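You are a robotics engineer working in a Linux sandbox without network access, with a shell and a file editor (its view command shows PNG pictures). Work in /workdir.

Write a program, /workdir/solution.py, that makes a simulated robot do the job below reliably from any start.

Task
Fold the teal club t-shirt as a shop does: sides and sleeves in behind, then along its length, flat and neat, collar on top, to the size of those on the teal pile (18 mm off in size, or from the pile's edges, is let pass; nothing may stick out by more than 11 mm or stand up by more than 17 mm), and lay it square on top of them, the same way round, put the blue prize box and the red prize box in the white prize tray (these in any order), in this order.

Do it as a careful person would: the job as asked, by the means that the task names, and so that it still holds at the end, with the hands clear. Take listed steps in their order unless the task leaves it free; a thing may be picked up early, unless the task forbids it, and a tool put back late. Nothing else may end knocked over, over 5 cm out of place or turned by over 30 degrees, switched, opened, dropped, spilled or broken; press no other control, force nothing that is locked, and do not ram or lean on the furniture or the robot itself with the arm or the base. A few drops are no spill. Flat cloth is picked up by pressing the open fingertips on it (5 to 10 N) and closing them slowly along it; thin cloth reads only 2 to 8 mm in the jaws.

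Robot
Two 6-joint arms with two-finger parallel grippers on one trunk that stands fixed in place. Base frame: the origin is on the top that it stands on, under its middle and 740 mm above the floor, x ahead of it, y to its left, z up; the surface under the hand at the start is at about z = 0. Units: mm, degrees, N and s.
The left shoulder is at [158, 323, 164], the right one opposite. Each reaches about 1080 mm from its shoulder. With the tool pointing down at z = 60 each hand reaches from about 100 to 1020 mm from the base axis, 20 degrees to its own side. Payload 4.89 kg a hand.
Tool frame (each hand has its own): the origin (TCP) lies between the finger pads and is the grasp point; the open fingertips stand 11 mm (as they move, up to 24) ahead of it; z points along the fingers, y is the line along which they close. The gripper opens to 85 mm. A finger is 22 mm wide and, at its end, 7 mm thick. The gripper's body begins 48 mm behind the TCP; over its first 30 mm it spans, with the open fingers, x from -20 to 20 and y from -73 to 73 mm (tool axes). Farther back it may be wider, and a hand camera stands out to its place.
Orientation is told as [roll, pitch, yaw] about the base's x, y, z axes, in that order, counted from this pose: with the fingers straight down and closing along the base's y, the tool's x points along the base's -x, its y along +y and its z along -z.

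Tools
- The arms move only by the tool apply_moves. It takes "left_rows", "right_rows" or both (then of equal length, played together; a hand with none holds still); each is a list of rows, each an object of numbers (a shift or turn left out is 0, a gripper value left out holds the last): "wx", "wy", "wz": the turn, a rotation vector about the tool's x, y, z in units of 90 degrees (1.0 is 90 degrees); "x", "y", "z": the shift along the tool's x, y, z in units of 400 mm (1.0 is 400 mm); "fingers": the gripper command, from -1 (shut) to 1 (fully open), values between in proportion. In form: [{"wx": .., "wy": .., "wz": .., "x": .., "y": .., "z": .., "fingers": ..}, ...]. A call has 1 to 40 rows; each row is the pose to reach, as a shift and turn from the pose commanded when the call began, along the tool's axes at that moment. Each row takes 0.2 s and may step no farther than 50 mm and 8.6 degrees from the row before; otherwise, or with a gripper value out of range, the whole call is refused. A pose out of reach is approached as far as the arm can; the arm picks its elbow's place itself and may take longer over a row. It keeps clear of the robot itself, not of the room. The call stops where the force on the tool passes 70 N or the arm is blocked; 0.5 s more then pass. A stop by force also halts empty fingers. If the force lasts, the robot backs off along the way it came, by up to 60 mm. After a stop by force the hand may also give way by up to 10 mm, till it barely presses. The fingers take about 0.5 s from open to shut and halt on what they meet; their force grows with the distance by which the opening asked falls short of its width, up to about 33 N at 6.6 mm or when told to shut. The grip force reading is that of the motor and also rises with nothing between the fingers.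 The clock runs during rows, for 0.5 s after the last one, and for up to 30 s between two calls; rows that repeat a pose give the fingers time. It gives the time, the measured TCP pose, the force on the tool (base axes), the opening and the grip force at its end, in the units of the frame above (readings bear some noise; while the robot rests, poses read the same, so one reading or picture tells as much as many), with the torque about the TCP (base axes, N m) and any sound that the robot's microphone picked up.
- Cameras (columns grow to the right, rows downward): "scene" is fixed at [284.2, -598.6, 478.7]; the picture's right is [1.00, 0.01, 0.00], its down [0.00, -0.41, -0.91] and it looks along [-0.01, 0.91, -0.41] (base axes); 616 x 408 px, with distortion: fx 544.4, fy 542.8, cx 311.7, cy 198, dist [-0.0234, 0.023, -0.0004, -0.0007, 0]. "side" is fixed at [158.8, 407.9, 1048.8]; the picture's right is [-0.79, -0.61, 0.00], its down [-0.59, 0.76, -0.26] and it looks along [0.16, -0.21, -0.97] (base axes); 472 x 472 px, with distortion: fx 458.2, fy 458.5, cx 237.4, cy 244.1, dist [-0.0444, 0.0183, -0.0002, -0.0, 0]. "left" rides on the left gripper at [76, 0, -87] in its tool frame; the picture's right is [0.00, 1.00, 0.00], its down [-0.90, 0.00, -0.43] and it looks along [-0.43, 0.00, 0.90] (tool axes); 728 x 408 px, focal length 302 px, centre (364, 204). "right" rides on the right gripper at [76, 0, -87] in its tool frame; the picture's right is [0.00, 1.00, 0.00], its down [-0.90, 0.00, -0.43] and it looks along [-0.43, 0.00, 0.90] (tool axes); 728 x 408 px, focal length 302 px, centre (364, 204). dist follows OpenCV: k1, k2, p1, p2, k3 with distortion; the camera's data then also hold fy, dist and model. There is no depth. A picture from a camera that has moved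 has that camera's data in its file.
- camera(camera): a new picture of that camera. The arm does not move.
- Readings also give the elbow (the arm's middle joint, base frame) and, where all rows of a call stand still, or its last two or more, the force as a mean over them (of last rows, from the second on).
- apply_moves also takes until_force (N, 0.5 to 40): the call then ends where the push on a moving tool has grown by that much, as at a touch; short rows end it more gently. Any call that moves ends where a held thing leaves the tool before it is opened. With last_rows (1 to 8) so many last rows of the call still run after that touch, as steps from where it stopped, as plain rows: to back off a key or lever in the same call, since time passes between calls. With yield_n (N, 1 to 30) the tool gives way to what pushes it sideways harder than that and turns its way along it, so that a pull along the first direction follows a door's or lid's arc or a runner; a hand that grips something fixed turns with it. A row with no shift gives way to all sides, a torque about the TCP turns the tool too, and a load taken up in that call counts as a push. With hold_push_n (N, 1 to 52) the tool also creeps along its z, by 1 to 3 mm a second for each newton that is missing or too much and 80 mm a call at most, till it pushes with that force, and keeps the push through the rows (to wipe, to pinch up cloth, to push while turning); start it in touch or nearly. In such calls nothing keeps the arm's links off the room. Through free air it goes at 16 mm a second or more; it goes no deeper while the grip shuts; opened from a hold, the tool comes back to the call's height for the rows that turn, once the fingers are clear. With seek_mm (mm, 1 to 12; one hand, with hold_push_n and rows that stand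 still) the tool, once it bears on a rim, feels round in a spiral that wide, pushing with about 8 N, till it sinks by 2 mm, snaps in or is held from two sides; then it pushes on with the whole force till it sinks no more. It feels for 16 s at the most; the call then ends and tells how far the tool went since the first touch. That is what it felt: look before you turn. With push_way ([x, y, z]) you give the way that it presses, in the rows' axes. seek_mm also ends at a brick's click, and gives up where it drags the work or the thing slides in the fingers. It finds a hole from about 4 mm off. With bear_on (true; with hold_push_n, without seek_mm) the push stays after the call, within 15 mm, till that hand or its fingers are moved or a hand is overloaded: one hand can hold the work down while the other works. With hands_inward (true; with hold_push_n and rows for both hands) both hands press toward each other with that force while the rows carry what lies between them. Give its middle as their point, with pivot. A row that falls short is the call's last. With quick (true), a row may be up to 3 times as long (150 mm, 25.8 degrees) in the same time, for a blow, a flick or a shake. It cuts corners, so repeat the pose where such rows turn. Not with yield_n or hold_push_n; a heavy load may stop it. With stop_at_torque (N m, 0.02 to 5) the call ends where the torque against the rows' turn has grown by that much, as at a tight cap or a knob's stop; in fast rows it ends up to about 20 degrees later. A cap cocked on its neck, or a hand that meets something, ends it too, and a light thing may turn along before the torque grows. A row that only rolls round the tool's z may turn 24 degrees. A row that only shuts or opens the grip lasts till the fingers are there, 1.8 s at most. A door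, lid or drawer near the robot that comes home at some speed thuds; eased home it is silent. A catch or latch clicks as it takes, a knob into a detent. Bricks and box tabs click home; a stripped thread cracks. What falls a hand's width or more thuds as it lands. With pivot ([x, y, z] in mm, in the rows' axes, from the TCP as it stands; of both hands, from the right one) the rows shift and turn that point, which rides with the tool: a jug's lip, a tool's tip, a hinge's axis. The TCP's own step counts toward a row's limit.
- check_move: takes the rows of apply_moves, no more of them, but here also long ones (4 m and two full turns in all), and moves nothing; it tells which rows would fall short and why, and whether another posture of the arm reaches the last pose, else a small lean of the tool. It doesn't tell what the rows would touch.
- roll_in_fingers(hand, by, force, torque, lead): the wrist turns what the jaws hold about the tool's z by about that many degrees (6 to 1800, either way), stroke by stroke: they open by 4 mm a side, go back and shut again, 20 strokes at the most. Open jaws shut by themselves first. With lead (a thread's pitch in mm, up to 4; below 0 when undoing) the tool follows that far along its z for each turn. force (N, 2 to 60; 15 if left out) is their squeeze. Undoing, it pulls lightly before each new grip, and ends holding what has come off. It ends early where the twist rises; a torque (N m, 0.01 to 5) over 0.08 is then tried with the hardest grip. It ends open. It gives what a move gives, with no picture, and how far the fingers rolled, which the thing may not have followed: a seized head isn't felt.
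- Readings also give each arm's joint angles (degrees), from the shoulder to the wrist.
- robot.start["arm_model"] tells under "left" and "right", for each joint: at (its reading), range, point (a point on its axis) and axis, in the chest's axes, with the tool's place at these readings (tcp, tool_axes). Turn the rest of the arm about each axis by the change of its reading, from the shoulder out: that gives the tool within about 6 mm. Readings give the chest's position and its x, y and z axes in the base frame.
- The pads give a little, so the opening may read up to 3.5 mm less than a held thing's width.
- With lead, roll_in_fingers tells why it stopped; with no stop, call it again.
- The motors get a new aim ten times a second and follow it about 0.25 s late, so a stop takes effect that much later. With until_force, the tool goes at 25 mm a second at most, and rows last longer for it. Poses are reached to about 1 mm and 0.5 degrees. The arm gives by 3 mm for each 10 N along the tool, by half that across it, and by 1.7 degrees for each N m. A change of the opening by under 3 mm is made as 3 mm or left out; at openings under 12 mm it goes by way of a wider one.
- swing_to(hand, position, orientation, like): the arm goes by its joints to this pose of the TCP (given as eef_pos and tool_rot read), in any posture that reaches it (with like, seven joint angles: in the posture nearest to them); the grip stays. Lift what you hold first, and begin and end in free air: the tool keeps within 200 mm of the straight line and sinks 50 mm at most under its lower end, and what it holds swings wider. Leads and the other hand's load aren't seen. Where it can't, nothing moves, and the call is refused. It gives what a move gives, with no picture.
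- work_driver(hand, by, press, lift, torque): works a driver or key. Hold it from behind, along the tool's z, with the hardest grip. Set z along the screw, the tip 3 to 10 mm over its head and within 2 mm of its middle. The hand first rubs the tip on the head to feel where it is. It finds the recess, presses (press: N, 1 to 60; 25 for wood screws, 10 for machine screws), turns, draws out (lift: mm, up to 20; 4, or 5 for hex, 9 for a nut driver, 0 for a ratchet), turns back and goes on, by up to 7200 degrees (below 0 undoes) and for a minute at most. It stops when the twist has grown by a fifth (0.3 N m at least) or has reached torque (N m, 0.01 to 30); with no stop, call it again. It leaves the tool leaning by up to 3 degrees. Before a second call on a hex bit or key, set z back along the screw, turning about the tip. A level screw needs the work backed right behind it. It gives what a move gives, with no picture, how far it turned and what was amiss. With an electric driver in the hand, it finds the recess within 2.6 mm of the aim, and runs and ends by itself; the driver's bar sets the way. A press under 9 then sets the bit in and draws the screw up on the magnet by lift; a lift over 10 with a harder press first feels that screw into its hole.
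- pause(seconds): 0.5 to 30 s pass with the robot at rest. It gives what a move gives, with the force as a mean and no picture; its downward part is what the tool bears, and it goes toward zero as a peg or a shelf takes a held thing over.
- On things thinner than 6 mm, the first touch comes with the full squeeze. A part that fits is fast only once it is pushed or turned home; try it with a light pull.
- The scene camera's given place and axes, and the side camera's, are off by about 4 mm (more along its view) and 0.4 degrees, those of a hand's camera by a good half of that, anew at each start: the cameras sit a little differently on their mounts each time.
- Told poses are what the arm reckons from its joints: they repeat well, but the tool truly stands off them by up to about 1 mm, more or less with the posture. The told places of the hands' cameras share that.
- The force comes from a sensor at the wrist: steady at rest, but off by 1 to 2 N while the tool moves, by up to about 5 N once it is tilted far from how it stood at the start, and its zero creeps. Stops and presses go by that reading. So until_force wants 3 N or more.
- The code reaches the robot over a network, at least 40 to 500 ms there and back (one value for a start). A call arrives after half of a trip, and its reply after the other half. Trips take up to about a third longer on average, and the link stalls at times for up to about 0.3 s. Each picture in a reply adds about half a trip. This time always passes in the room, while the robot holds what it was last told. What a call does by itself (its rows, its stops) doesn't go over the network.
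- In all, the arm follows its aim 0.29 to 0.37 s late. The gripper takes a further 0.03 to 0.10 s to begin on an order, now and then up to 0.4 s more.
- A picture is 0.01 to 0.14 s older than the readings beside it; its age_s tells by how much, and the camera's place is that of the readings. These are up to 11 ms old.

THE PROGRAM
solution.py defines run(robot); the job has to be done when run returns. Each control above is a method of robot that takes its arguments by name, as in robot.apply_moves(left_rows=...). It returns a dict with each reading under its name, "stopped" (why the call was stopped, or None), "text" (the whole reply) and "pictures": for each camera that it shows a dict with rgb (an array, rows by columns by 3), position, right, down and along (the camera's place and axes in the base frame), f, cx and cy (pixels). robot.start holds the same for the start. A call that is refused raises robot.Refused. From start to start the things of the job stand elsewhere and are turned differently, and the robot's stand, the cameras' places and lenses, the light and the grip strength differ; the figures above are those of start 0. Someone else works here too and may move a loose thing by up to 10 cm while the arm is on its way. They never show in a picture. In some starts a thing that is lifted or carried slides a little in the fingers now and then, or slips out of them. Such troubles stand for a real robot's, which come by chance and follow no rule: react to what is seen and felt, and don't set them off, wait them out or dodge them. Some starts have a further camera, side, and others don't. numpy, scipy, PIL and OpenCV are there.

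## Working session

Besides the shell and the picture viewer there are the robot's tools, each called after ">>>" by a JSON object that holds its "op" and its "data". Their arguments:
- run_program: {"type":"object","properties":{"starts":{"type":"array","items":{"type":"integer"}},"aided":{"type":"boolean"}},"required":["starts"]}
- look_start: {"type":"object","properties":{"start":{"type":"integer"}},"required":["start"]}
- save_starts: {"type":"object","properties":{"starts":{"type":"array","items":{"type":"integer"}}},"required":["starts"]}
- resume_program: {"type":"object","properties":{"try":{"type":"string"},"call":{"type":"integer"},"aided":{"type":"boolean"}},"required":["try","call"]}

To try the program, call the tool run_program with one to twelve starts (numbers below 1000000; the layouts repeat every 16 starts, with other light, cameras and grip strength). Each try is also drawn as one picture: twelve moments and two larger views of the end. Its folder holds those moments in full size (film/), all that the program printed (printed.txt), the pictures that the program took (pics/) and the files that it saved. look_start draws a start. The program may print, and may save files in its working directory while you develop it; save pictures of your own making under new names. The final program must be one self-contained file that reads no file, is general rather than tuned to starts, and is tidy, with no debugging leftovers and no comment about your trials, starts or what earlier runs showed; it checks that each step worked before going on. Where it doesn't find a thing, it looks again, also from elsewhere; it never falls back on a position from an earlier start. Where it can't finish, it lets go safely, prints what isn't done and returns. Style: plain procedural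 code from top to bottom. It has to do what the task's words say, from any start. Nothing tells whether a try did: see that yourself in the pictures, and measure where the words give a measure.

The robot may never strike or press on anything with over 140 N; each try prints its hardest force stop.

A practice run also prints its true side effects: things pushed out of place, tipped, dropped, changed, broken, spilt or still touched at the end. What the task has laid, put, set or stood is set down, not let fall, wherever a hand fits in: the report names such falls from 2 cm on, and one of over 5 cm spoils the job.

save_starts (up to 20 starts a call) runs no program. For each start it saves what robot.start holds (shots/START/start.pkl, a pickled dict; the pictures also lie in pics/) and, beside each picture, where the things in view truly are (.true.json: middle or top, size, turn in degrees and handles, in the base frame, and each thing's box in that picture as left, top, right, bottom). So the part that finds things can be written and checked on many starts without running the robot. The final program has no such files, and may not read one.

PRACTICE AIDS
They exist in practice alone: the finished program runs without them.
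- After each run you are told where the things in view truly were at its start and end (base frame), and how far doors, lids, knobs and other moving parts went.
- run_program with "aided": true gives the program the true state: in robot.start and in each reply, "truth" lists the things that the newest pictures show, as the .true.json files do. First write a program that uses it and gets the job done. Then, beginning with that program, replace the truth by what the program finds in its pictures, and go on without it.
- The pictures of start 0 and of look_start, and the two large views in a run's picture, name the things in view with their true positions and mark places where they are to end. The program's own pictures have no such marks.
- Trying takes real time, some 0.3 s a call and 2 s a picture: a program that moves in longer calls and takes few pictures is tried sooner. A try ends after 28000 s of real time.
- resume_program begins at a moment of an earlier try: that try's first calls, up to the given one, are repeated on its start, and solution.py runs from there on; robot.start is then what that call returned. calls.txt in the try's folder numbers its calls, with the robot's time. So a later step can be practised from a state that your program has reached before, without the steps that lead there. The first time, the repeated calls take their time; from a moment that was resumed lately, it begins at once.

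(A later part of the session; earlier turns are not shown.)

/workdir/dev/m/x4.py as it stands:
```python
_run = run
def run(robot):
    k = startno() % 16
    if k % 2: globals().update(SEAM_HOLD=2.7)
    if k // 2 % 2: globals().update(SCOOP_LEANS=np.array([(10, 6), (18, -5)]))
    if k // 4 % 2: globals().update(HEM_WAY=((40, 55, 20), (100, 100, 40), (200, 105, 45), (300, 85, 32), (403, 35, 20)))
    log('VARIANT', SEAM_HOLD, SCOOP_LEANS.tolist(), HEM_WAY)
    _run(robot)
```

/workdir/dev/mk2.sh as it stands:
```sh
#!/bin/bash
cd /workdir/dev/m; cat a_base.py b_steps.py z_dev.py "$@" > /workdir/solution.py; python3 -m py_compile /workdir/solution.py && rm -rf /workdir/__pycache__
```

```bash
cd /workdir; cat dev/m/b_steps.py
```

```text
# ---------------------------------------------------------------- finding the pile, the tray and the boxes

TRAY = (171, 113)             # outside, as seen from above
BOX, BOX_ON_EDGE = (54, 54), (56, 30)
BLOCKS = {'white': ([TRAY], 25), 'red': ([BOX, BOX_ON_EDGE], 20), 'blue': ([BOX, BOX_ON_EDGE], 20)}
PILE_EDGE_Z = 22
LEFT_ASIDE = at((100, 900), 320)
RIGHT_ASIDE = at((400, -60), 300)


def look_from(xy, yaw=0, tilt=10):
    """A picture from the right hand's camera standing above xy; at a tilt of 25 it looks straight down."""
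    q = at(xy, 420, yaw, -tilt * unit(yaw))
    q[:3] -= axes(q) @ CAMERA
    try_move(RIGHT, [q], OPEN, rest=2)
    return take_picture(RIGHT)


def find_pile(z=PILE_EDGE_Z):
    """The frame at the middle of the top shirt's fold, its length and its width."""
    for stand in ((130, 190), (260, 120), (260, -100)):
        for _ in range(2):
            stand = np.array(stand, float)
            points, edge = cloth_near(look_from(stand, tilt=25), stand, z, gaps=15, half=320)
            if points is None:
                break
            found = packet_frame(points, 0)
            if found and edge > 0.97:
                return found
            stand = middle(points) + [50, 0]
    raise RuntimeError('the pile is not to be seen')


def best_block(picture, colour, centre, reach):
    """The frame and size of the tray or box of this colour, or None."""
    sizes, z = BLOCKS[colour]
    fits = [(*block(picture, colour, centre, z, size, reach), size) for size in sizes]
    frame, fit, seen, size = max(fits, key=lambda found: found[1] * (found[2] > 0.8))
    return (frame, size) if fit > 0.72 and seen > 0.8 else None


def find_blocks(colours):
    """Looks from one place after another till it has seen the things of all these colours."""
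    found = {}
    for stand in ((190, 90), (190, 210), (220, -50), (330, 140), (330, -150), (350, 270), (130, 100)):
        picture = look_from(stand)
        for colour in colours:
            found[colour] = found.get(colour) or best_block(picture, colour, np.add(stand, (130.0, 0)), 240)
        if all(found.values()):
            return [found[colour] for colour in colours]
    raise RuntimeError('not to be seen: the %s thing' % ' and the '.join(c for c in colours if not found[c]))


def calibrate_right_camera():
    (tray, _), = find_blocks(['white'])
    views = []
    for yaw in (170, 0):
        picture = look_from(tray[:2], yaw)
        views.append((picture, block(picture, 'white', tray[:2], 35, TRAY, 25)[0][:2]))
    calibrate(RIGHT, *views)


# ---------------------------------------------------------------- folding

# Places on the spread shirt are told in its frame, which stands at the middle of the hem.
CUFF_LOW, CUFF_SPAN = np.array([279, 219]), np.array([101, 59])
HEM_WIDTH, CHEST_WIDTH = 194, 208         # of the shirt with its sides folded in
ROLL = 17                                 # cloth that a side fold takes up in its bend
FIRST_SIDE = -1                           # 1 is the left side, -1 the right
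SLEEVE_LEADS = ((10, 0, 12), (-8, 14, 16))    # first and second sleeve: a and b beyond the mirror image, and z
SEAM_HOLD = 1.4
# Tries at pinching an edge: the opening, how far inside the edge, and the least reading of a good hold.
PINCHES = [(24, 11, 3.4), (22, 9, 3.0), (26, 12, 3.0), (24, 12, 2.6), (26, 14, 2.2), (29, 16, 1.8)]
HEM_WAY = ((40, 55, 20), (100, 110, 40), (200, 120, 45), (300, 100, 32), (415, 35, 20))      # a, z, lean


def overview(centre, z=3, gaps=1):
    """The outline of the shirt near centre, seen by the left hand from high up."""
    x = min(state['shirt'][0] - 20, centre[0] - 20, 410)
    high = at((x, centre[1]), 490, 0, (-max(9.5 - 0.09 * (centre[0] - 20 - x), 0), 0))
    here = pose(LEFT)[0]
    move(LEFT, [shifted(high, z=-160)] * int(here[0] > x + 20 and here[2] < 400) + [high], OPEN, rest=2)
    for aside in (0, 120, -120):
        if aside:
            try_move(LEFT, [shifted(high, (0, aside))], rest=2)
        picture = take_picture(LEFT)
        points, _ = cloth_near(picture, centre + (0, aside), z, gaps)
        if points is not None:
            return points, picture
    raise RuntimeError('the shirt is not to be seen')


def find_shirt():
    """Finds the spread shirt's outline and frame, and corrects the left camera's mount on the way."""
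    state['shirt'] = np.array([400.0, 640.0])
    for _ in range(2):
        state['shirt'] = middle(overview(state['shirt'])[0]) + (10, 0)
    centre = state['shirt']
    move(LEFT, [at(centre + (20, 0), 520, 160, 15 * unit(-20))], OPEN, rest=2)
    opposite = take_picture(LEFT)
    points, picture = overview(centre)
    frame = np.r_[centre, 0]
    moved = track(cloth_near(opposite, centre, 3)[0], frame, local(points, frame), np.ones(len(points), bool))
    calibrate(LEFT, (picture, frame[:2]), (opposite, moved[:2]))
    points, _ = overview(centre)
    frame = np.r_[middle(points) - (250, 0), 0]
    for _ in range(2):
        hem = (hem_corner(points, frame, 1)[0] + hem_corner(points, frame, -1)[0]) / 2
        cuffs = (cuff_edge(points, frame, 1)[0] + cuff_edge(points, frame, -1)[0]) / 2
        frame = np.r_[hem, angle(cuffs - hem)]
    state['outline'], state['frame'] = points, frame


def shirt_shape():
    return local(state['outline'], state['frame'])


def look_again(kept):
    """Looks at the shirt anew and follows its frame by the part of the outline that was left alone."""
    shape = shirt_shape()
    state['outline'], _ = overview(state['shirt'])
    state['frame'] = track(state['outline'], state['frame'], shape, kept(*shape.T))


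def press_and_shut(widths, force):
    """Presses the left fingertips straight down while the jaws go through these openings."""
    here = pose(LEFT)[0]
    send(LEFT, [(here, width) for width in widths], hold_push_n=force, push_way=(-axes(here)[2]).tolist())


def pinch(q, width, least):
    """Pinches an edge of the cloth; tells whether the jaws hold both its layers."""
    move(LEFT, [shifted(q, z=50), q], width)
    press_and_shut([width] * 5 + [17, 12] * (width < 27) + [0] * 2, 8)
    squeezed = np.interp(state['reading']['left_gripper_force'], (10, 20), (0, 0.8))
    if max(least - squeezed, 1.2) < opening(LEFT)[0] < 12:
        return True
    let_go(LEFT, width, (0, 0), 15)
    return False


def fold_sleeve(side, fold):
    """Turns a sleeve, and the side below it, in over the line b = fold."""
    for width, inset, least in PINCHES:
        frame = state['frame']
        low, way, length = cuff_edge(state['outline'], frame, side)
        if pinch(tip_at(low + 0.65 * length * way - side * inset * perp(way), 7, angle(way)), width, least):
            break
        look_again(lambda a, b: side * b < 60)
    else:
        raise RuntimeError('a cuff could not be pinched')
    a, b = CUFF_LOW + 0.65 * CUFF_SPAN + (inset + width / 2) * unit(-60)
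    ahead, across, z = SLEEVE_LEADS[side != FIRST_SIDE]
    end = tip_at(world(frame, a + ahead, 2 * fold - side * (b - ROLL + across)), z,
                 frame[2] - side * 30, 45 * unit(frame[2] + side * 60))
    move(LEFT, arc(pose(LEFT)[0], end, 95), step=30)
    back = -30 * axes(end)[:, 2]
    let_go(LEFT, 20, back[:2], back[2])


def fold_side(side, fold, half_body):
    """Turns the lower end of a side in over the line b = fold."""
    for width, inset, least in PINCHES:
        frame = state['frame']
        corner, way = hem_corner(state['outline'], frame, side)
        yaw = angle(way) + 180 * (side < 0)
        if side < 0:
            move(LEFT, [at((340, 570), 200, yaw)], width)
        b = 2 * fold - side * (half_body - inset - width / 2 - ROLL)
        for a, tilt in ((14, 0), (14, 15), (14, 25), (14, 32), (29, 32), (44, 32), (59, 32)):
            lean, z = -tilt * unit(frame[2]), 11 * np.sin(np.radians(tilt))
            start = tip_at(corner + a * way - side * inset * perp(way), 7 + z, yaw, lean)
            end = tip_at(world(frame, a, b), 9 + z, wrap(frame[2], yaw), lean)
            if clear_of_base([shifted(start, z=50), shifted(start, z=-7)] + arc(start, end, 42, 4)):
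                break
        if pinch(start, width, min(least, SEAM_HOLD)):
            break
        look_again(lambda a, b: side * b < 60)
    else:
        raise RuntimeError('a side could not be pinched')
    move(LEFT, arc(pose(LEFT)[0], end, 42, 10), step=30)
    let_go(LEFT, 20, -15 * unit(frame[2] + side * 90), 15)


def beyond_fold(side, fold, places):
    """How far the shirt still reaches beyond the line b = fold at these places along it."""
    return max(side * (edge_at(shirt_shape(), a, side) - fold) for a in places)


def fold_sides():
    """Folds one side and its sleeve in, then the other ones, so far that the width comes right."""
    half_body = (edge_at(shirt_shape(), 120, 1) - edge_at(shirt_shape(), 120, -1)) / 2
    for side in (FIRST_SIDE, -FIRST_SIDE):
        for a, width, places in ((50, HEM_WIDTH, (15, 40)), (340, CHEST_WIDTH, (300, 340, 380))):
            fold = side * width / 2
            if side != FIRST_SIDE:
                fold += np.clip(edge_at(shirt_shape(), a, -side) + fold, -10, 10)
            for _ in range(3):
                if a < 200:
                    fold_side(side, fold, half_body)
                else:
                    fold_sleeve(side, fold)
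                look_again(lambda a, b: side * b < 55)
                if beyond_fold(side, fold, places) < 45:
                    break
            else:
                raise RuntimeError('a side does not stay folded')


def fold_in_half():
    """Gathers the hem with both folded sides between the jaws and carries it up to the collar."""
    for a in (15, 20, 25):
        frame, shape = state['frame'], shirt_shape()
        ahead = unit(frame[2])
        middles = [(edge_at(shape, end, 1) + edge_at(shape, end, -1)) / 2 for end in (20, 430)]
        for tilt in (0, 15, 25, 32):
            start = at(world(frame, a, middles[0]), 22 + 11 * np.sin(np.radians(tilt)), frame[2], -tilt * ahead)
            start[:3] -= 12 * axes(start)[:, 2]
            if clear_of_base([shifted(start, z=50), shifted(start, z=-12)]):
                break
        move(LEFT, [shifted(start, z=50), start], OPEN)
        press_and_shut([OPEN] * 7 + [0] * 2, 7)
        if opening(LEFT)[0] > 3:
            break
        let_go(LEFT, OPEN, (0, 0), 15)
        look_again(lambda a, b: a > 150)
    else:
        raise RuntimeError('the hem could not be gathered')
    move(LEFT, [tip_at(world(frame, a, np.interp(a, (0, 450), middles)), z, frame[2], -tilt * ahead)
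                for a, z, tilt in HEM_WAY], step=35)
    let_go(LEFT, 40, 15 * ahead, 12)
    move(LEFT, [at(world(frame, 300, 0), 250, frame[2])])
    return find_packet(world(frame, 360, 0), frame[2])[0]


def find_packet(centre, heading):
    """The frame at the middle of the folded shirt's fold, and its length."""
    for aside in (0, -80):
        found = packet_frame(overview(centre + (0, aside), z=10, gaps=15)[0], heading)
        if found:
            return found[:2]
    raise RuntimeError('the shirt does not lie folded to size')


# ---------------------------------------------------------------- laying the shirt on the pile

MEETING = np.array([520.0, 405.0])        # both hands reach a shirt that lies here
SLIDE_HEADING = 138                       # of the sliding hand; the shirt lags behind it
SKEW = 2                                  # makes up for the twist that the hands' unlike leans give the shirt
# Way of the held fold: a and z over the pile's fold, the leans of both hands that keep the arms clear of
# their bases and the mast, and the share of the sideways lean that follows the pile's place.
LAYING = np.array([(347, 305, 0, -3, 0, 3, 0), (325, 280, 0, -2, 0, 4, 0), (295, 258, 2, -1, 2, 5, 0),
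                   (252, 228, 5, 1, 5, 5, 0), (202, 192, 9, 5, 5, 8, 0.08), (146, 152, 13, 6, 1, 7, 0.33),
                   (91, 112, 23, 12, -10, 4, 0.76), (51, 80, 21, 10, -20, 0, 0.82), (29, 58, 27, 4, -29, -4, 0.73)])
SCOOP_LEANS = np.array([(5, 3), (18, -3)])     # along a and b, of the left and the right hand
PATS = ((165, -75), (165, 75), (165, 0), (85, -75), (85, 70), (85, 0))


def slide_packet(frame):
    """Slides and turns the folded shirt, under the open fingertips, to where both hands reach it."""
    for _ in range(3):
        centre = world(frame, 115, 0)
        move(LEFT, [at(centre, 120, frame[2]), at(centre, 34, frame[2])], OPEN)
        press_and_shut([OPEN] * 6, 5)
        start = pose(LEFT)[0]
        end = at(MEETING, start[2], SLIDE_HEADING)
        send(LEFT, [(start + (end - start) * min(i / 24, 1), OPEN) for i in range(1, 27)], hold_push_n=5)
        move(LEFT, [shifted(pose(LEFT)[0], z=80)])
        frame, length = find_packet(MEETING, SLIDE_HEADING - 15)
        if np.linalg.norm(world(frame, 115, 0) - MEETING) < 60 and frame[2] > 100:
            return frame, length
    raise RuntimeError('the folded shirt could not be slid within reach of both hands')


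def both_at(xy, z, heading, left_lean, right_lean, apart=116):
    """Both hands side by side on a fold, their cameras turned outward."""
    across = apart / 2 * unit(heading + 90)
    return np.array([tip_at(xy - across, z, heading - 270, left_lean),
                     tip_at(xy + across, z, heading - 90, right_lean)])


def scoop(frame):
    """Takes the folded shirt by its fold with both hands; returns the frame in which it lay."""
    for width, inset in ((50, 12), (50, 15), (56, 18)):
        leans = SCOOP_LEANS @ [unit(frame[2]), unit(frame[2] + 90)]
        grasp = both_at(world(frame, inset, 0), 8, frame[2], *leans)
        grasp[:, 2] += (width / 2 + 7) * np.sin(np.radians(SCOOP_LEANS[:, 0]))
        away = at(grasp[1, :2] - (0, 200), 260, grasp[1, 3], grasp[1, 4:])
        move(LEFT, [pose(LEFT)[0] - [0, 0, 160, 40, 0, 0], shifted(grasp[0], z=170)], width)
        move(RIGHT, [away, shifted(grasp[1], z=170)], width)
        move(BOTH, [shifted(grasp, z=70), grasp], width)
        send(BOTH, [(pose(BOTH), w) for w in [width] * 6 + [0] * 2], hold_push_n=8)
        if opening(BOTH).min() > 5:
            return frame
        let_go(BOTH, width, (0, 0), 15)
        move(RIGHT, [shifted(grasp[1], z=170), away, RIGHT_ASIDE])
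        frame, _ = find_packet(world(frame, 115, 0), frame[2])
    raise RuntimeError('the folded shirt could not be taken up')


def over_pile(pile, row, skew=SKEW, apart=116):
    """Both hands at a row of the laying way."""
    sideways = (pile[:2] - (-50, 200)) @ (0.27, 0.45) * np.array([0, 1])
    return both_at(world(pile + [0, 0, skew], row[0], 0), row[1], pile[2] + skew + 180,
                   *(row[2:6].reshape(2, 2) + row[6] * sideways), apart)


def carry_to_pile(frame, pile, size):
    """Lifts the shirt by its fold till it hangs and brings it before the pile; returns where that is now."""
    leans, heading = pose(BOTH)[:, 4:], pile[2] + SKEW + 180
    move(BOTH, [both_at(world(frame, a, b), z, frame[2], *leans)
                for a, b, z in ((15, 0, 50), (30, 5, 120), (35, 20, 200), (0, 50, 295))], step=35, rest=1)
    start, end = world(frame, 0, 50), world(pile + [0, 0, SKEW], LAYING[0, 0], 0)
    move(BOTH, [both_at(start + s * (end - start), 295 + 10 * s, np.interp(s, (0, 0.8), (frame[2], heading)),
                        *((1 - s) * leans + s * LAYING[0, 2:6].reshape(2, 2))) for s in np.arange(1, 7) / 6],
         step=35, rest=3)
    if opening(BOTH).min() < 1.5:
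        raise RuntimeError('the shirt has slipped out of a hand')
    centre = world(pile, size[0] / 2, 0)
    seen, fit, _ = block(take_picture(RIGHT), 'teal', centre, PILE_EDGE_Z, size, 110)
    if fit < 0.45 or np.linalg.norm(seen[:2] - centre) < 25:
        return pile
    seen[2] = wrap(seen[2], pile[2], 90)
    return np.r_[world(seen, -size[0] / 2, 0), seen[2]]


def place_on(pile, length):
    """Where the fold of a shirt this long has to lie to be centred on the pile and off the left arm's base."""
    along = -7 - (max(length, 470 - length) - 239) / 2
    aside = np.clip(LEFT_BASE[1] - 212 - world(pile, 115, 0)[1], -5, 0)
    return np.r_[world(pile, max(along, -15), aside), pile[2]]


def lay_on_pile(pile):
    """Lays the hanging shirt down from the collar on and presses the corners of its fold."""
    ways = [over_pile(pile, row) for row in LAYING]
    move(BOTH, ways, step=25, turn=5)
    let_go(BOTH, 30, -18 * unit(pile[2]), 10)
    released, corners = pose(BOTH), over_pile(pile, np.r_[15, 52, LAYING[-1, 2:]], 0, 164)
    if reachable(BOTH, [shifted(corners, z=50), corners]):
        move(BOTH, [shifted(corners, z=50)], 0)
        try_move(BOTH, [shifted(corners, z=8), corners], 0, step=10, rest=2)
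        move(BOTH, [shifted(corners, z=50), released], 0)
    move(BOTH, [shifted(ways[-3], z=55), shifted(ways[-4], z=60), shifted(ways[-6], z=50), ways[0]], step=40)
    move(RIGHT, [RIGHT_ASIDE], OPEN)
    move(LEFT, [at((430, 400), 320), at((330, 760), 320), LEFT_ASIDE], OPEN)


def pat_flat(pile):
    for a, b in PATS:
        q = at(world(pile, a, b), 80, pile[2] + 90 * (b != 0), (-12 * (a < 100), 0))
        if reachable(RIGHT, [shifted(q, z=60), shifted(q, z=-20)]):
            move(RIGHT, [shifted(q, z=60), q], 60)
            send(RIGHT, [(q, 60)] * 7, hold_push_n=8)
            move(RIGHT, [shifted(q, z=60)])
    move(RIGHT, [at((250, 150), 250)])


def lies_square(pile, size):
    """Whether the pile, with the shirt on it, still has its outline."""
    points, _ = cloth_near(look_from(world(pile, 160, 0), tilt=25), world(pile, 115, 0), 45, gaps=15, half=320)
    if points is None:
        return False
    return bool(np.all(np.abs(local(points, pile) - (size[0] / 2, 0)) < np.divide(size, 2) + 28))


# ---------------------------------------------------------------- the prize boxes

GRASP_Z = 32
CARRY_Z = 84                  # clears the tray's rim even with a box that has slid down the fingers


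def take_box(colour, box, size, other):
    """Takes a box by two sides that are clear of the other box; tells whether it is held."""
    yaws = [wrap(box[2], 45)] + [wrap(box[2] + 90, 45)] * (size == BOX)
    yaw = max(yaws, key=lambda yaw: abs(unit(yaw) @ (other - box)[:2]))
    for view in (wrap(yaw, 0, 90), wrap(yaw, 90, 90), wrap(yaw, -90, 90)):
        move(RIGHT, [at(box[:2], 110, view)], OPEN, rest=2)
        found = best_block(take_picture(RIGHT), colour, box[:2], 25)
        if found:
            break
    else:
        return False
    box = found[0]
    grasp = at(box[:2], GRASP_Z + 14 * (size != BOX), wrap(box[2], yaw, 90))
    move(RIGHT, [at(box[:2], 110, grasp[3]), shifted(grasp, z=36)], 78)
    if try_move(RIGHT, [grasp], 78, step=6, until_force=8):
        send(RIGHT, [(grasp, 0)] * 3)
        if 18 < opening(RIGHT)[0] < 58 and try_move(RIGHT, [shifted(grasp, z=CARRY_Z - GRASP_Z)], step=15):
            if opening(RIGHT)[0] > 18:
                return True
    release_box()
    return False


def set_down(above):
    """Carries the held box there and lowers it till it touches; returns how far it came down."""
    if try_move(RIGHT, [above], step=25, turn=6, rest=1) and opening(RIGHT)[0] > 18:
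        try_move(RIGHT, [shifted(above, z=-68)], step=4, until_force=6)
    return above[2] - pose(RIGHT)[0, 2]


def release_box():
    here = pose(RIGHT)[0]
    width = min(max(opening(RIGHT)[0], 50) + 14, OPEN)
    send(RIGHT, [(here, width)] * 3)
    move(RIGHT, [shifted(here, z=40), at(here[:2], 160, here[3])], width, step=20)


def in_tray(box, tray):
    return bool(np.all(np.abs(local(box[:2], tray)) < np.divide(TRAY, 2) - 18))


def put_boxes_in_tray():
    for tries_left in range(8, -1, -1):
        (tray, _), *boxes = find_blocks(['white', 'blue', 'red'])
        outside = [i for i in (0, 1) if not in_tray(boxes[i][0], tray)]
        if not outside:
            return
        if not tries_left:
            break
        (box, size), (other, _) = boxes[outside[0]], boxes[1 - outside[0]]
        if not take_box(('blue', 'red')[outside[0]], box, size, other):
            continue
        tray[2] = wrap(tray[2], 90)
        end = -np.sign(local(other[:2], tray)[0]) if in_tray(other, tray) else 1
        taken = pose(RIGHT)[0]
        above = at(world(tray, 40 * end, 0), taken[2], tray[2])
        if set_down(above) < 34 and opening(RIGHT)[0] > 18:
            move(RIGHT, [above], step=15)
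            set_down(taken)
        release_box()
    raise RuntimeError('the boxes could not be put in the tray')


# ---------------------------------------------------------------- the job

def give_up():
    """Sets down whatever the hands still hold and lifts them clear."""
    holding = tuple(hand for hand in BOTH if 1 < opening([hand])[0] < 58
                    and state['reading'][hand + '_gripper_force'] > 2)
    if holding:
        here = pose(holding)
        try_move(holding, [shifted(here, z=24 - here[:, 2].min())], step=5, until_force=6)
        send(holding, [(pose(holding), 64)] * 3)
    for hands in (LEFT, RIGHT):
        here = pose(hands)[0]
        try_move(hands, [shifted(here, z=max(180 - here[2], 0))], step=25)


def run(robot):
    state.update(robot=robot, reading=robot.start, mount={hand: np.zeros(2) for hand in BOTH})
    to_do = ['fold the shirt', 'lay it square on the pile', 'put the boxes in the tray']
    try:
        move(LEFT, [LEFT_ASIDE], OPEN)
        calibrate_right_camera()
        pile, *size = find_pile()
        move(RIGHT, [RIGHT_ASIDE])
        move(LEFT, [at((330, 760), 330)])
        find_shirt()
        fold_sides()
        packet = fold_in_half()
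        to_do.remove('fold the shirt')

        packet, length = slide_packet(packet)
        packet = scoop(packet)
        pile = carry_to_pile(packet, pile, size)
        lay_on_pile(place_on(pile, length))
        pat_flat(pile)
        if lies_square(pile, size):
            to_do.remove('lay it square on the pile')

        put_boxes_in_tray()
        to_do.remove('put the boxes in the tray')
    except (RuntimeError, ValueError, TypeError, robot.Refused) as trouble:
        print('Stopped:', trouble)
        give_up()
    print('Not done: ' + '; '.join(to_do) if to_do else 'Done.')
```

```bash
cd /workdir; cat dev/m/a_base.py; cat dev/m/z_dev.py; bash dev/mk2.sh x4.py; echo built
```

```text
"""Fold the teal T-shirt, lay it on the pile, then put both prize boxes in the tray.

A pose is [x, y, z, yaw, lean x, lean y]; the lean is the angle by which the fingers point
off the vertical, as a vector on the table. A frame is [x, y, angle]; in it, a runs ahead
(toward the collar) and b to the left. Units are mm, degrees and N.
"""
import cv2
import numpy as np
from scipy.optimize import least_squares
from scipy.spatial import cKDTree
from scipy.spatial.transform import Rotation

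LEFT, RIGHT, BOTH = ('left',), ('right',), ('left', 'right')
DOWN = np.diag([-1.0, 1.0, -1.0])
OPEN = 85
TIP = 24                      # the nearly shut fingertips stand this far ahead of the TCP
CAMERA = np.array([76.0, 0.0, -87.0])
LEFT_BASE = np.array([60.0, 420.0])
FINGER = np.array([[0, 408], [0, 400], [60, 325], [150, 305], [215, 255], [228, 241],
                   [258, 241], [265, 275], [238, 375], [275, 408]])
GRIPPER_IN_VIEW = [FINGER, FINGER * [-1, 1] + [720, 0],
                   np.array([[270, 408], [280, 376], [440, 376], [450, 408]])]

state = {}


# ---------------------------------------------------------------- geometry

def unit(degrees):
    return np.array([np.cos(np.radians(degrees)), np.sin(np.radians(degrees))])


def perp(u):
    return np.array([-u[1], u[0]])


def angle(u):
    return np.degrees(np.arctan2(u[1], u[0]))


def wrap(degrees, near, period=180):
    return near + (degrees - near + period / 2) % period - period / 2


def local(points, frame):
    return (points - frame[:2]) @ np.array([unit(frame[2]), unit(frame[2] + 90)]).T


def world(frame, a, b):
    return frame[:2] + a * unit(frame[2]) + b * unit(frame[2] + 90)


def at(xy, z, yaw=0, lean=(0, 0)):
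    return np.array([xy[0], xy[1], z, yaw, lean[0], lean[1]], float)


def axes(q):
    turn = Rotation.from_rotvec([q[5], -q[4], 0], degrees=True) * Rotation.from_euler('z', q[3], degrees=True)
    return turn.as_matrix() @ DOWN


def tip_at(xy, z, yaw=0, lean=(0, 0)):
    """The pose that puts the fingertips, not the TCP, at this place."""
    q = at(xy, z, yaw, lean)
    q[:3] -= TIP * axes(q)[:, 2]
    return q


def shifted(q, xy=(0, 0), z=0):
    return q + [xy[0], xy[1], z, 0, 0, 0]


def arc(start, end, height, count=12):
    return [shifted(start + (end - start) * (1 - np.cos(t)) / 2, z=height * np.sin(t))
            for t in np.linspace(0, np.pi, count + 1)[1:]]


# ---------------------------------------------------------------- moving

def pose(hands):
    """The measured poses, one row a hand, with the yaw unwrapped by the joint angles."""
    poses = []
    for hand in hands:
        reading = state['reading']
        position, joints = reading[hand + '_eef_pos'], reading[hand + '_joint angles']
        tool = Rotation.from_euler('xyz', reading[hand + '_tool_rot'], degrees=True).as_matrix() @ DOWN
        tilt = np.degrees(np.arccos(np.clip(-tool[2, 2], -1, 1)))
        q = at(position, position[2], 0, tilt * unit(angle(tool[:, 2])))
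        wrist = (joints[6] - joints[0]) * (1 if hand == 'left' else -1)
        q[3] = wrap(-angle((axes(q).T @ tool)[:, 0]), wrist, 360)
        poses.append(q)
    return np.array(poses)


def opening(hands):
    return np.array([state['reading'][hand + '_width'] for hand in hands])


def rows_for(hands, path):
    """Turns a list of (poses, opening) into the rows of one call."""
    rows = {}
    for i, (hand, start) in enumerate(zip(hands, pose(hands))):
        tool = axes(start)
        rows[hand + '_rows'] = []
        for poses, width in path:
            q = np.reshape(poses, (-1, 6))[i]
            shift = tool.T @ (q[:3] - start[:3]) / 400
            turn = Rotation.from_matrix(tool.T @ axes(q)).as_rotvec(degrees=True) / 90
            row = dict(zip(('x', 'y', 'z', 'wx', 'wy', 'wz'), map(float, (*shift, *turn))))
            if width is not None:
                row['fingers'] = float(np.clip(2 * width / OPEN - 1, -1, 1))
            rows[hand + '_rows'].append(row)
    return rows


def send(hands, path, **options):
    state['reading'] = state['robot'].apply_moves(**rows_for(hands, path), **options)
    return state['reading']['stopped']


def try_move(hands, ways, width=None, step=48, turn=8.2, rest=0, **options):
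    """Moves through the way poses; tells whether the hands arrived."""
    path, last = [], pose(hands)
    for way in ways:
        way = np.reshape(way, (-1, 6))
        count = int(np.ceil(max(np.linalg.norm((way - last)[:, :3], axis=1).max() / step,
                                np.linalg.norm((way - last)[:, 3:], axis=1).max() / turn, 1)))
        path += [last + (way - last) * i / count for i in range(1, count + 1)]
        last = way
    path += [last] * rest
    while path:
        start = pose(hands)
        count = next((i for i, q in enumerate(path[:40]) if np.abs(q - start)[:, 3].max() > 150), 40)
        part, path = path[:max(count, 1)], path[max(count, 1):]
        if send(hands, [(q, width) for q in part], **options):
            return False
        if np.linalg.norm(pose(hands) - part[-1], axis=1).max() > 15:
            return False
    return True


def move(hands, ways, width=None, **options):
    if not try_move(hands, ways, width, **options):
        raise RuntimeError('a move ended early: %s' % (state['reading']['stopped'] or 'out of reach'))


def reachable(hands, ways):
    reply = state['robot'].check_move(**rows_for(hands, [(q, None) for q in ways]))
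    return 'every row is in reach' in reply['text']


def clear_of_base(ways):
    """Whether the left hand reaches these poses with some room to spare near its own base."""
    return reachable(LEFT, [shifted(q, 6 * unit(angle(LEFT_BASE - q[:2]))) for q in ways])


def let_go(hands, width, wipe, rise):
    """Opens the jaws a little, wipes off what they held and rises."""
    here = pose(hands)
    send(hands, [(here, width)] * 3)
    move(hands, [shifted(here, wipe, rise), shifted(here, wipe, rise + 60)], width, step=25)


# ---------------------------------------------------------------- seeing

def take_picture(hands):
    """A new picture, with the camera's place corrected by the known error of its mount."""
    picture = state['robot'].camera(camera=hands[0])['pictures'][hands[0]]
    right, down = state['mount'][hands[0]]
    return dict(picture, position=picture['position'] + right * picture['right'] + down * picture['down'])


def calibrate(hands, first, second):
    """Corrects a camera's mount by where it saw one thing in two (picture, xy) views from opposite sides."""
    across = [np.array([picture['right'][:2], picture['down'][:2]]).T for picture, _ in (first, second)]
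    error = np.linalg.solve(across[0] - across[1], second[1] - first[1])
    if np.linalg.norm(error) < 12:
        state['mount'][hands[0]] = state['mount'][hands[0]] + error


def project(picture, xy, z):
    ray = np.concatenate([xy, np.full(xy.shape[:-1] + (1,), z)], axis=-1) - picture['position']
    depth = np.maximum(ray @ picture['along'], 1e-3)
    return np.stack([picture['f'] * (ray @ picture['right']) / depth + picture['cx'],
                     picture['f'] * (ray @ picture['down']) / depth + picture['cy']], axis=-1)


def square_grid(half):
    return np.dstack(np.meshgrid(*[np.arange(-half, half + 1.0)] * 2))


def colour_mask(picture, colour, centre, z, half, gaps):
    """Where the colour is seen on the plane at height z, 1 mm a cell, and what is seen at all."""
    pixels = project(picture, square_grid(half) + centre, z).clip(-9, 9999).astype('f4')
    free = np.zeros(picture['rgb'].shape[:2], 'u1')
    free[2:-2, 2:-2] = 1
    for part in GRIPPER_IN_VIEW:
        cv2.fillPoly(free, [part], 0)
    seen = cv2.remap(cv2.erode(free, np.ones((7, 7), 'u1')), pixels, None, cv2.INTER_NEAREST)
    rgb = picture['rgb'].astype('f4') + 4
    r, g, b = rgb.reshape(-1, 3).T
    woody = (r > 1.1 * g) & (g > 1.25 * b) & (g > 40)
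    wood = np.median(rgb.reshape(-1, 3)[woody if woody.any() else slice(None)], axis=0)
    plan = cv2.GaussianBlur(cv2.remap(rgb, pixels, None, cv2.INTER_LINEAR, borderValue=(1, 1, 1)), (0, 0), 1.2)
    r, g, b = np.log(plan / wood).transpose(2, 0, 1)
    mask = {'teal': plan[..., 1] > plan[..., 0] + 2,
            'white': (b - g > 0.18) & (np.abs(g - r - 0.17) < 0.15) & (g > -1.0),
            'red': (r - g + 0.6 * (b - g) > 0.22) & (b - g > -0.05) & (r - g > -0.03),
            'blue': (b - g > 0.48) & (b - r > 0.75)}[colour].astype('u1') * seen
    mask = cv2.morphologyEx(mask, cv2.MORPH_CLOSE, cv2.getStructuringElement(cv2.MORPH_ELLIPSE, (gaps, gaps)))
    return cv2.morphologyEx(mask, cv2.MORPH_OPEN, np.ones((3, 3), 'u1')), seen


def middle(points):
    moments = cv2.moments(points.astype('f4'))
    return np.array([moments['m10'], moments['m01']]) / moments['m00']


def cloth_near(picture, centre, z, gaps=1, half=450):
    """The outline of the piece of teal cloth nearest to centre and the share of it that is a true edge."""
    mask, seen = colour_mask(picture, 'teal', centre, z, half, gaps)
    pieces = cv2.findContours(mask, cv2.RETR_EXTERNAL, cv2.CHAIN_APPROX_NONE)[0]
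    pieces = [piece for piece in pieces if cv2.contourArea(piece) > 15000]
    if not pieces:
        return None, 0
    cells = max(pieces, key=lambda piece: cv2.pointPolygonTest(piece, (half, half), True))[:, 0]
    inside = cv2.erode(seen, np.ones((9, 9), 'u1'), borderValue=0)
    return cells - half + np.asarray(centre, float), inside[cells[:, 1], cells[:, 0]].mean()


def block(picture, colour, centre, z, size, reach):
    """The rectangle of this colour and size that fits best within reach of centre: its frame,
    how well it fits where it is seen, and the share of it that is seen."""
    half = int(np.hypot(*size) / 2) + 12
    mask, seen = colour_mask(picture, colour, centre, z, reach + half, 13)
    votes = ((2.0 * mask - 1) * seen).astype('f4')

    def match(yaw):
        outside = (np.abs(local(square_grid(half), np.array([0, 0, yaw]))) - np.divide(size, 2)).max(2)
        template = (np.clip(-outside / 3, -1, 1) * (np.abs(outside) < 12)).astype('f4')
        _, score, _, (x, y) = cv2.minMaxLoc(cv2.matchTemplate(votes, template, cv2.TM_CCORR))
        visible = (np.abs(template) * seen[y:y + 2 * half + 1, x:x + 2 * half + 1]).sum()
        return score, (np.array([*(centre + [x - reach, y - reach]), yaw]),
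                       score / max(visible, 1), visible / np.abs(template).sum())

    rough = max(range(0, 180, 6), key=lambda yaw: match(yaw)[0])
    return max((match(yaw) for yaw in range(rough - 4, rough + 5)), key=lambda found: found[0])[1]


def normals(points):
    along = np.roll(points, -5, 0) - np.roll(points, 5, 0)
    return along[:, ::-1] * [-1, 1] / (np.linalg.norm(along, axis=1, keepdims=True) + 1e-9)


def fit_line(points):
    centre = points.mean(0)
    way = np.linalg.svd(points - centre, full_matrices=False)[2][0]
    return centre, way * np.sign(way @ (points[-1] - points[0]))


def hem_corner(points, frame, side):
    """The shirt's lower corner on one side and the way from there up its seam."""
    a, b = local(points, frame).T
    index = np.argmax(side * b - 0.6 * a - 1e3 * (a > 150))
    lines = [fit_line(points[(index + way * np.arange(8, 55)) % len(points)]) for way in (1, -1)]
    on_seam, way = max(lines, key=lambda line: line[1] @ unit(frame[2]))
    return on_seam + way * (way @ (points[index] - on_seam)), way


def cuff_edge(points, frame, side):
    """The lower end of a cuff, the way from there up the cuff, and the cuff's length."""
    shape = local(points, frame)
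    outward = normals(shape) @ unit(side * 120)
    cuff = points[(outward > 0.85) & (side * shape[:, 1] > (side * shape[:, 1]).max() - 80) & (shape[:, 0] > 200)]
    if len(cuff) < 40:
        raise RuntimeError('a cuff cannot be made out')
    across = cuff @ unit(frame[2] + side * 120)
    cuff = cuff[np.abs(across - np.percentile(across, 70)) < 14]
    centre, way = fit_line(cuff[np.argsort(cuff @ unit(frame[2]))])
    low, high = np.percentile((cuff - centre) @ way, [1, 99]) + [-4, 4]
    return centre + low * way, way, high - low


def edge_at(shape, a, side):
    """How far to the left (side 1) or right (side -1) an outline in its frame reaches at a."""
    return side * (side * shape[np.abs(shape[:, 0] - a) < 4, 1]).max()


def track(points, frame, shape, kept):
    """Moves the frame so that the kept part of its former shape lies on the new outline."""
    normal, shape, tree = normals(shape)[kept][::3], shape[kept][::3], cKDTree(points)
    former = world(frame, shape[:, :1], shape[:, 1:])
    shift = min(12 * square_grid(10).reshape(-1, 2), key=lambda s: tree.query(former + s)[0].clip(0, 25).mean())
    frame = frame + np.r_[shift, 0]
    for reach in (40, 20, 10, 6, 4):
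        distance, i = tree.query(world(frame, shape[:, :1], shape[:, 1:]))
        near = distance < reach
        frame = least_squares(lambda f: ((local(points[i[near]], f) - shape[near]) * normal[near]).sum(1),
                              frame, loss='soft_l1').x
    return frame


def packet_frame(points, heading):
    """Of a folded shirt: the frame at the middle of its fold, its length and its width; else None."""
    frame = np.r_[middle(points), heading]
    for _ in range(3):
        a, b = local(points, frame).T
        start = np.percentile(a, 5)
        flanks = [(a > start + 25) & (a < start + 185) & (side * b > 60) for side in (1, -1)]
        end = (a < start + 25) & (np.abs(b) < 85)
        if min(part.sum() for part in flanks + [end]) < 40:
            return None
        left, right = [np.polyfit(a[flank], b[flank], 1) for flank in flanks]
        fold = np.median(a[end])
        slope, offset = (left + right) / 2
        frame = np.r_[world(frame, fold, offset + slope * fold), frame[2] + np.degrees(np.arctan(slope))]
    length, width = a.max() - fold, np.polyval(left - right, fold + 110)
    return (frame, length, width) if 180 < length < 300 and 160 < width < 270 else None


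# ======================= dev hooks
import pickle, time, os, re
D = dict(n=0, t0=time.time(), pics=0)
def log(*a):
    with open('log.txt', 'a') as f: print(*a, file=f)
def startno(): return int(re.search(r'start(\d+)', os.getcwd()).group(1))
_send = send
def send(hands, path, **options):
    out = _send(hands, path, **options); r = state['reading']; D['n'] += 1
    s = '[%d] t=%.1f real=%.0f' % (D['n'], r['clock'], time.time()-D['t0'])
    for h, q in zip(hands, pose(hands)):
        s += ' %s q=%s F=%s w=%s g=%s' % (h[0], np.round(q, 1).tolist(), r[h+'_ft_force'], r[h+'_width'], r[h+'_gripper_force'])
    if out: s += ' STOP '+str(out)[:120]
    log(s, ' | '.join(l for l in r['text'].split('\n') if not l.startswith(('clock','left_','right_','chest','left joints','right joints','stopped')))[:400])
    return out
_reachable = reachable
def reachable(hands, ways):
    D['n'] += 1; return _reachable(hands, ways)
def topview(pic, x0, x1, y0, y1, z=0):
    X, Y = np.meshgrid(np.arange(x1, x0, -1.0), np.arange(y1, y0, -1.0), indexing='ij')
    return cv2.remap(pic['rgb'], project(pic, np.dstack([X, Y]), z).clip(-9, 9999).astype('f4'), None, cv2.INTER_LINEAR)
def snap(cam, name):
    r = state['robot'].camera(camera=cam); D['n'] += 1; pic = r['pictures'][cam]
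    if cam in state['mount']: e = state['mount'][cam]; pic = dict(pic, position=pic['position']+e[0]*pic['right']+e[1]*pic['down'])
    pickle.dump(dict(pic=pic, truth=r.get('truth')), open(name+'.pkl', 'wb')); cv2.imwrite(name+'.png', pic['rgb'][:, :, ::-1]); D['truth'] = r.get('truth')
    return pic
def truth(name='teal club t-shirt'):
    for o in D.get('truth') or []:
        if o['name'] == name: return o
def take_picture(hands):
    import inspect
    D['pics'] += 1; who = inspect.stack()[1].function; name = 'p%02d_%s' % (D['pics'], who); pic = snap(hands[0], name)
    if who == 'overview':
        c = pic['position'][1]; cv2.imwrite('p%02d_top.png' % D['pics'], topview(pic, 100, 760, c-345, c+295, z=3)[:, :, ::-1])
    t = truth(); log('PIC', name, '[%d]' % D['n'], {k: t[k] for k in ('centre', 'top_z', 'own_corners')} if t else '')
    return pic
def profile(p, f):
    L = local(p, f); out = []
    for a in (15, 60, 120, 180, 240, 300, 360, 420, 450):
        k = abs(L[:, 0]-a) < 3
        if k.any(): out.append('%d:%.0f/%.0f' % (a, L[k, 1].max(), L[k, 1].min()))
    return ' '.join(out)+' a %.0f..%.0f' % (L[:, 0].min(), L[:, 0].max())
_pinch = pinch
def pinch(q, width, least):
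    ok = _pinch(q, width, least); log('PINCH', width, ok, opening(LEFT), state['reading']['left_gripper_force']); return ok
def base(name, *more): log(name, D['n'], {k: v.tolist() for k, v in state['mount'].items()}, state['frame'].tolist(), state['shirt'].tolist(), [np.asarray(m).tolist() for m in more])
def runno(): return int(re.search(r'runs/(\d+)', os.getcwd()).group(1))
def restore(robot, run, tag):
    state.update(robot=robot, reading=robot.start)
    line = [l for l in open('/workdir/runs/%s/log.txt' % run) if l.startswith(tag+' ')][0]
    n, mount, frame, shirt, more = eval('['+re.sub(r'([\d\]}]) ([\[{])', r'\1,\2', line[len(tag)+1:])+']')
    state.update(mount={k: np.array(v) for k, v in mount.items()}, frame=np.array(frame), shirt=np.array(shirt)); return [np.array(m) for m in more]
def watch(): move(RIGHT, [at((470, 50), 250, -90, (0, 30)), at((450, 300), 170, -90, (0, 80))], OPEN)
def unwatch(): move(RIGHT, [at((470, 50), 250, -90, (0, 30)), RIGHT_ASIDE], OPEN)
def film(): snap('right', 'w%03d' % D['n']); t = truth(); log('W', t and (t['top_z'], t['own_corners']))

def traced(name, before=None, after=None):
    f = globals()[name]
    def g(*a, **k):
        if before: before(*a)
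        out = f(*a, **k)
        if after: after(out, *a)
        return out
    globals()[name] = g
def top(tag):
    snap('right', 'pat'); t = truth(); log('TOP', tag, t and (t['top_z'], t['centre']))
def _pile(out, *a):
    T = max((o for o in D['truth'] or [] if o['name'].startswith('folded')), key=lambda o: o['centre'][2], default=None); D['pile'] = out[0]; D['size'] = out[1:]
    log('PILE', out, T and (T['centre'], T['yaw'], local(out[0][:2], np.r_[T['centre'][:2], T['yaw']+90]).round(1), round(out[0][2]-T['yaw']-90, 1)))
def _views(tag):
    look_from((130, 190), tilt=25); snap('right', 'end'+tag); log('END'+tag, truth())
    look_from((330, 190), 0, 55); snap('right', 'e1'+tag)
traced('find_pile', after=_pile)
traced('find_shirt', after=lambda o: log('MOUNT', state['mount'], 'FRAME', state['frame'], profile(state['outline'], state['frame'])))
traced('look_again', after=lambda o, k: log('SHAPE', state['frame'].round(1), profile(state['outline'], state['frame'])))
traced('fold_sides', after=lambda o: (base('BASE1', D['pile'], D['size']), log('STRIP', profile(state['outline'], state['frame']))))
traced('packet_frame', after=lambda o, *a: log('PACKET' if D.get('inpacket') else 'PF', *(o or ['none'])))
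traced('find_packet', before=lambda *a: D.update(inpacket=1), after=lambda *a: D.update(inpacket=0))
traced('fold_in_half', after=lambda o: base('BASE2', D['pile'], D['size'], o))
traced('slide_packet', after=lambda o, *a: base('BASE3', D['pile'], D['size'], o[0]))
traced('scoop', after=lambda o, *a: log('SCOOP', opening(BOTH)))
traced('carry_to_pile', after=lambda o, *a: (log('CARRY', o, opening(BOTH)), snap('left', 'hangleft')))
traced('lay_on_pile', after=lambda o, p: (base('BASE4', D['pile'], D['size']), _views('')))
traced('pat_flat', after=lambda o, p: _views('p'))
traced('lies_square', after=lambda o, *a: log('SQUARE', o))
traced('let_go', before=lambda h, w, wipe, rise: np.any(wipe) and take_picture(h[-1:]), after=lambda o, h, *a: len(h) > 1 and top('released'))
traced('give_up', before=lambda: log('FAIL', __import__('traceback').format_exc()))
built
```

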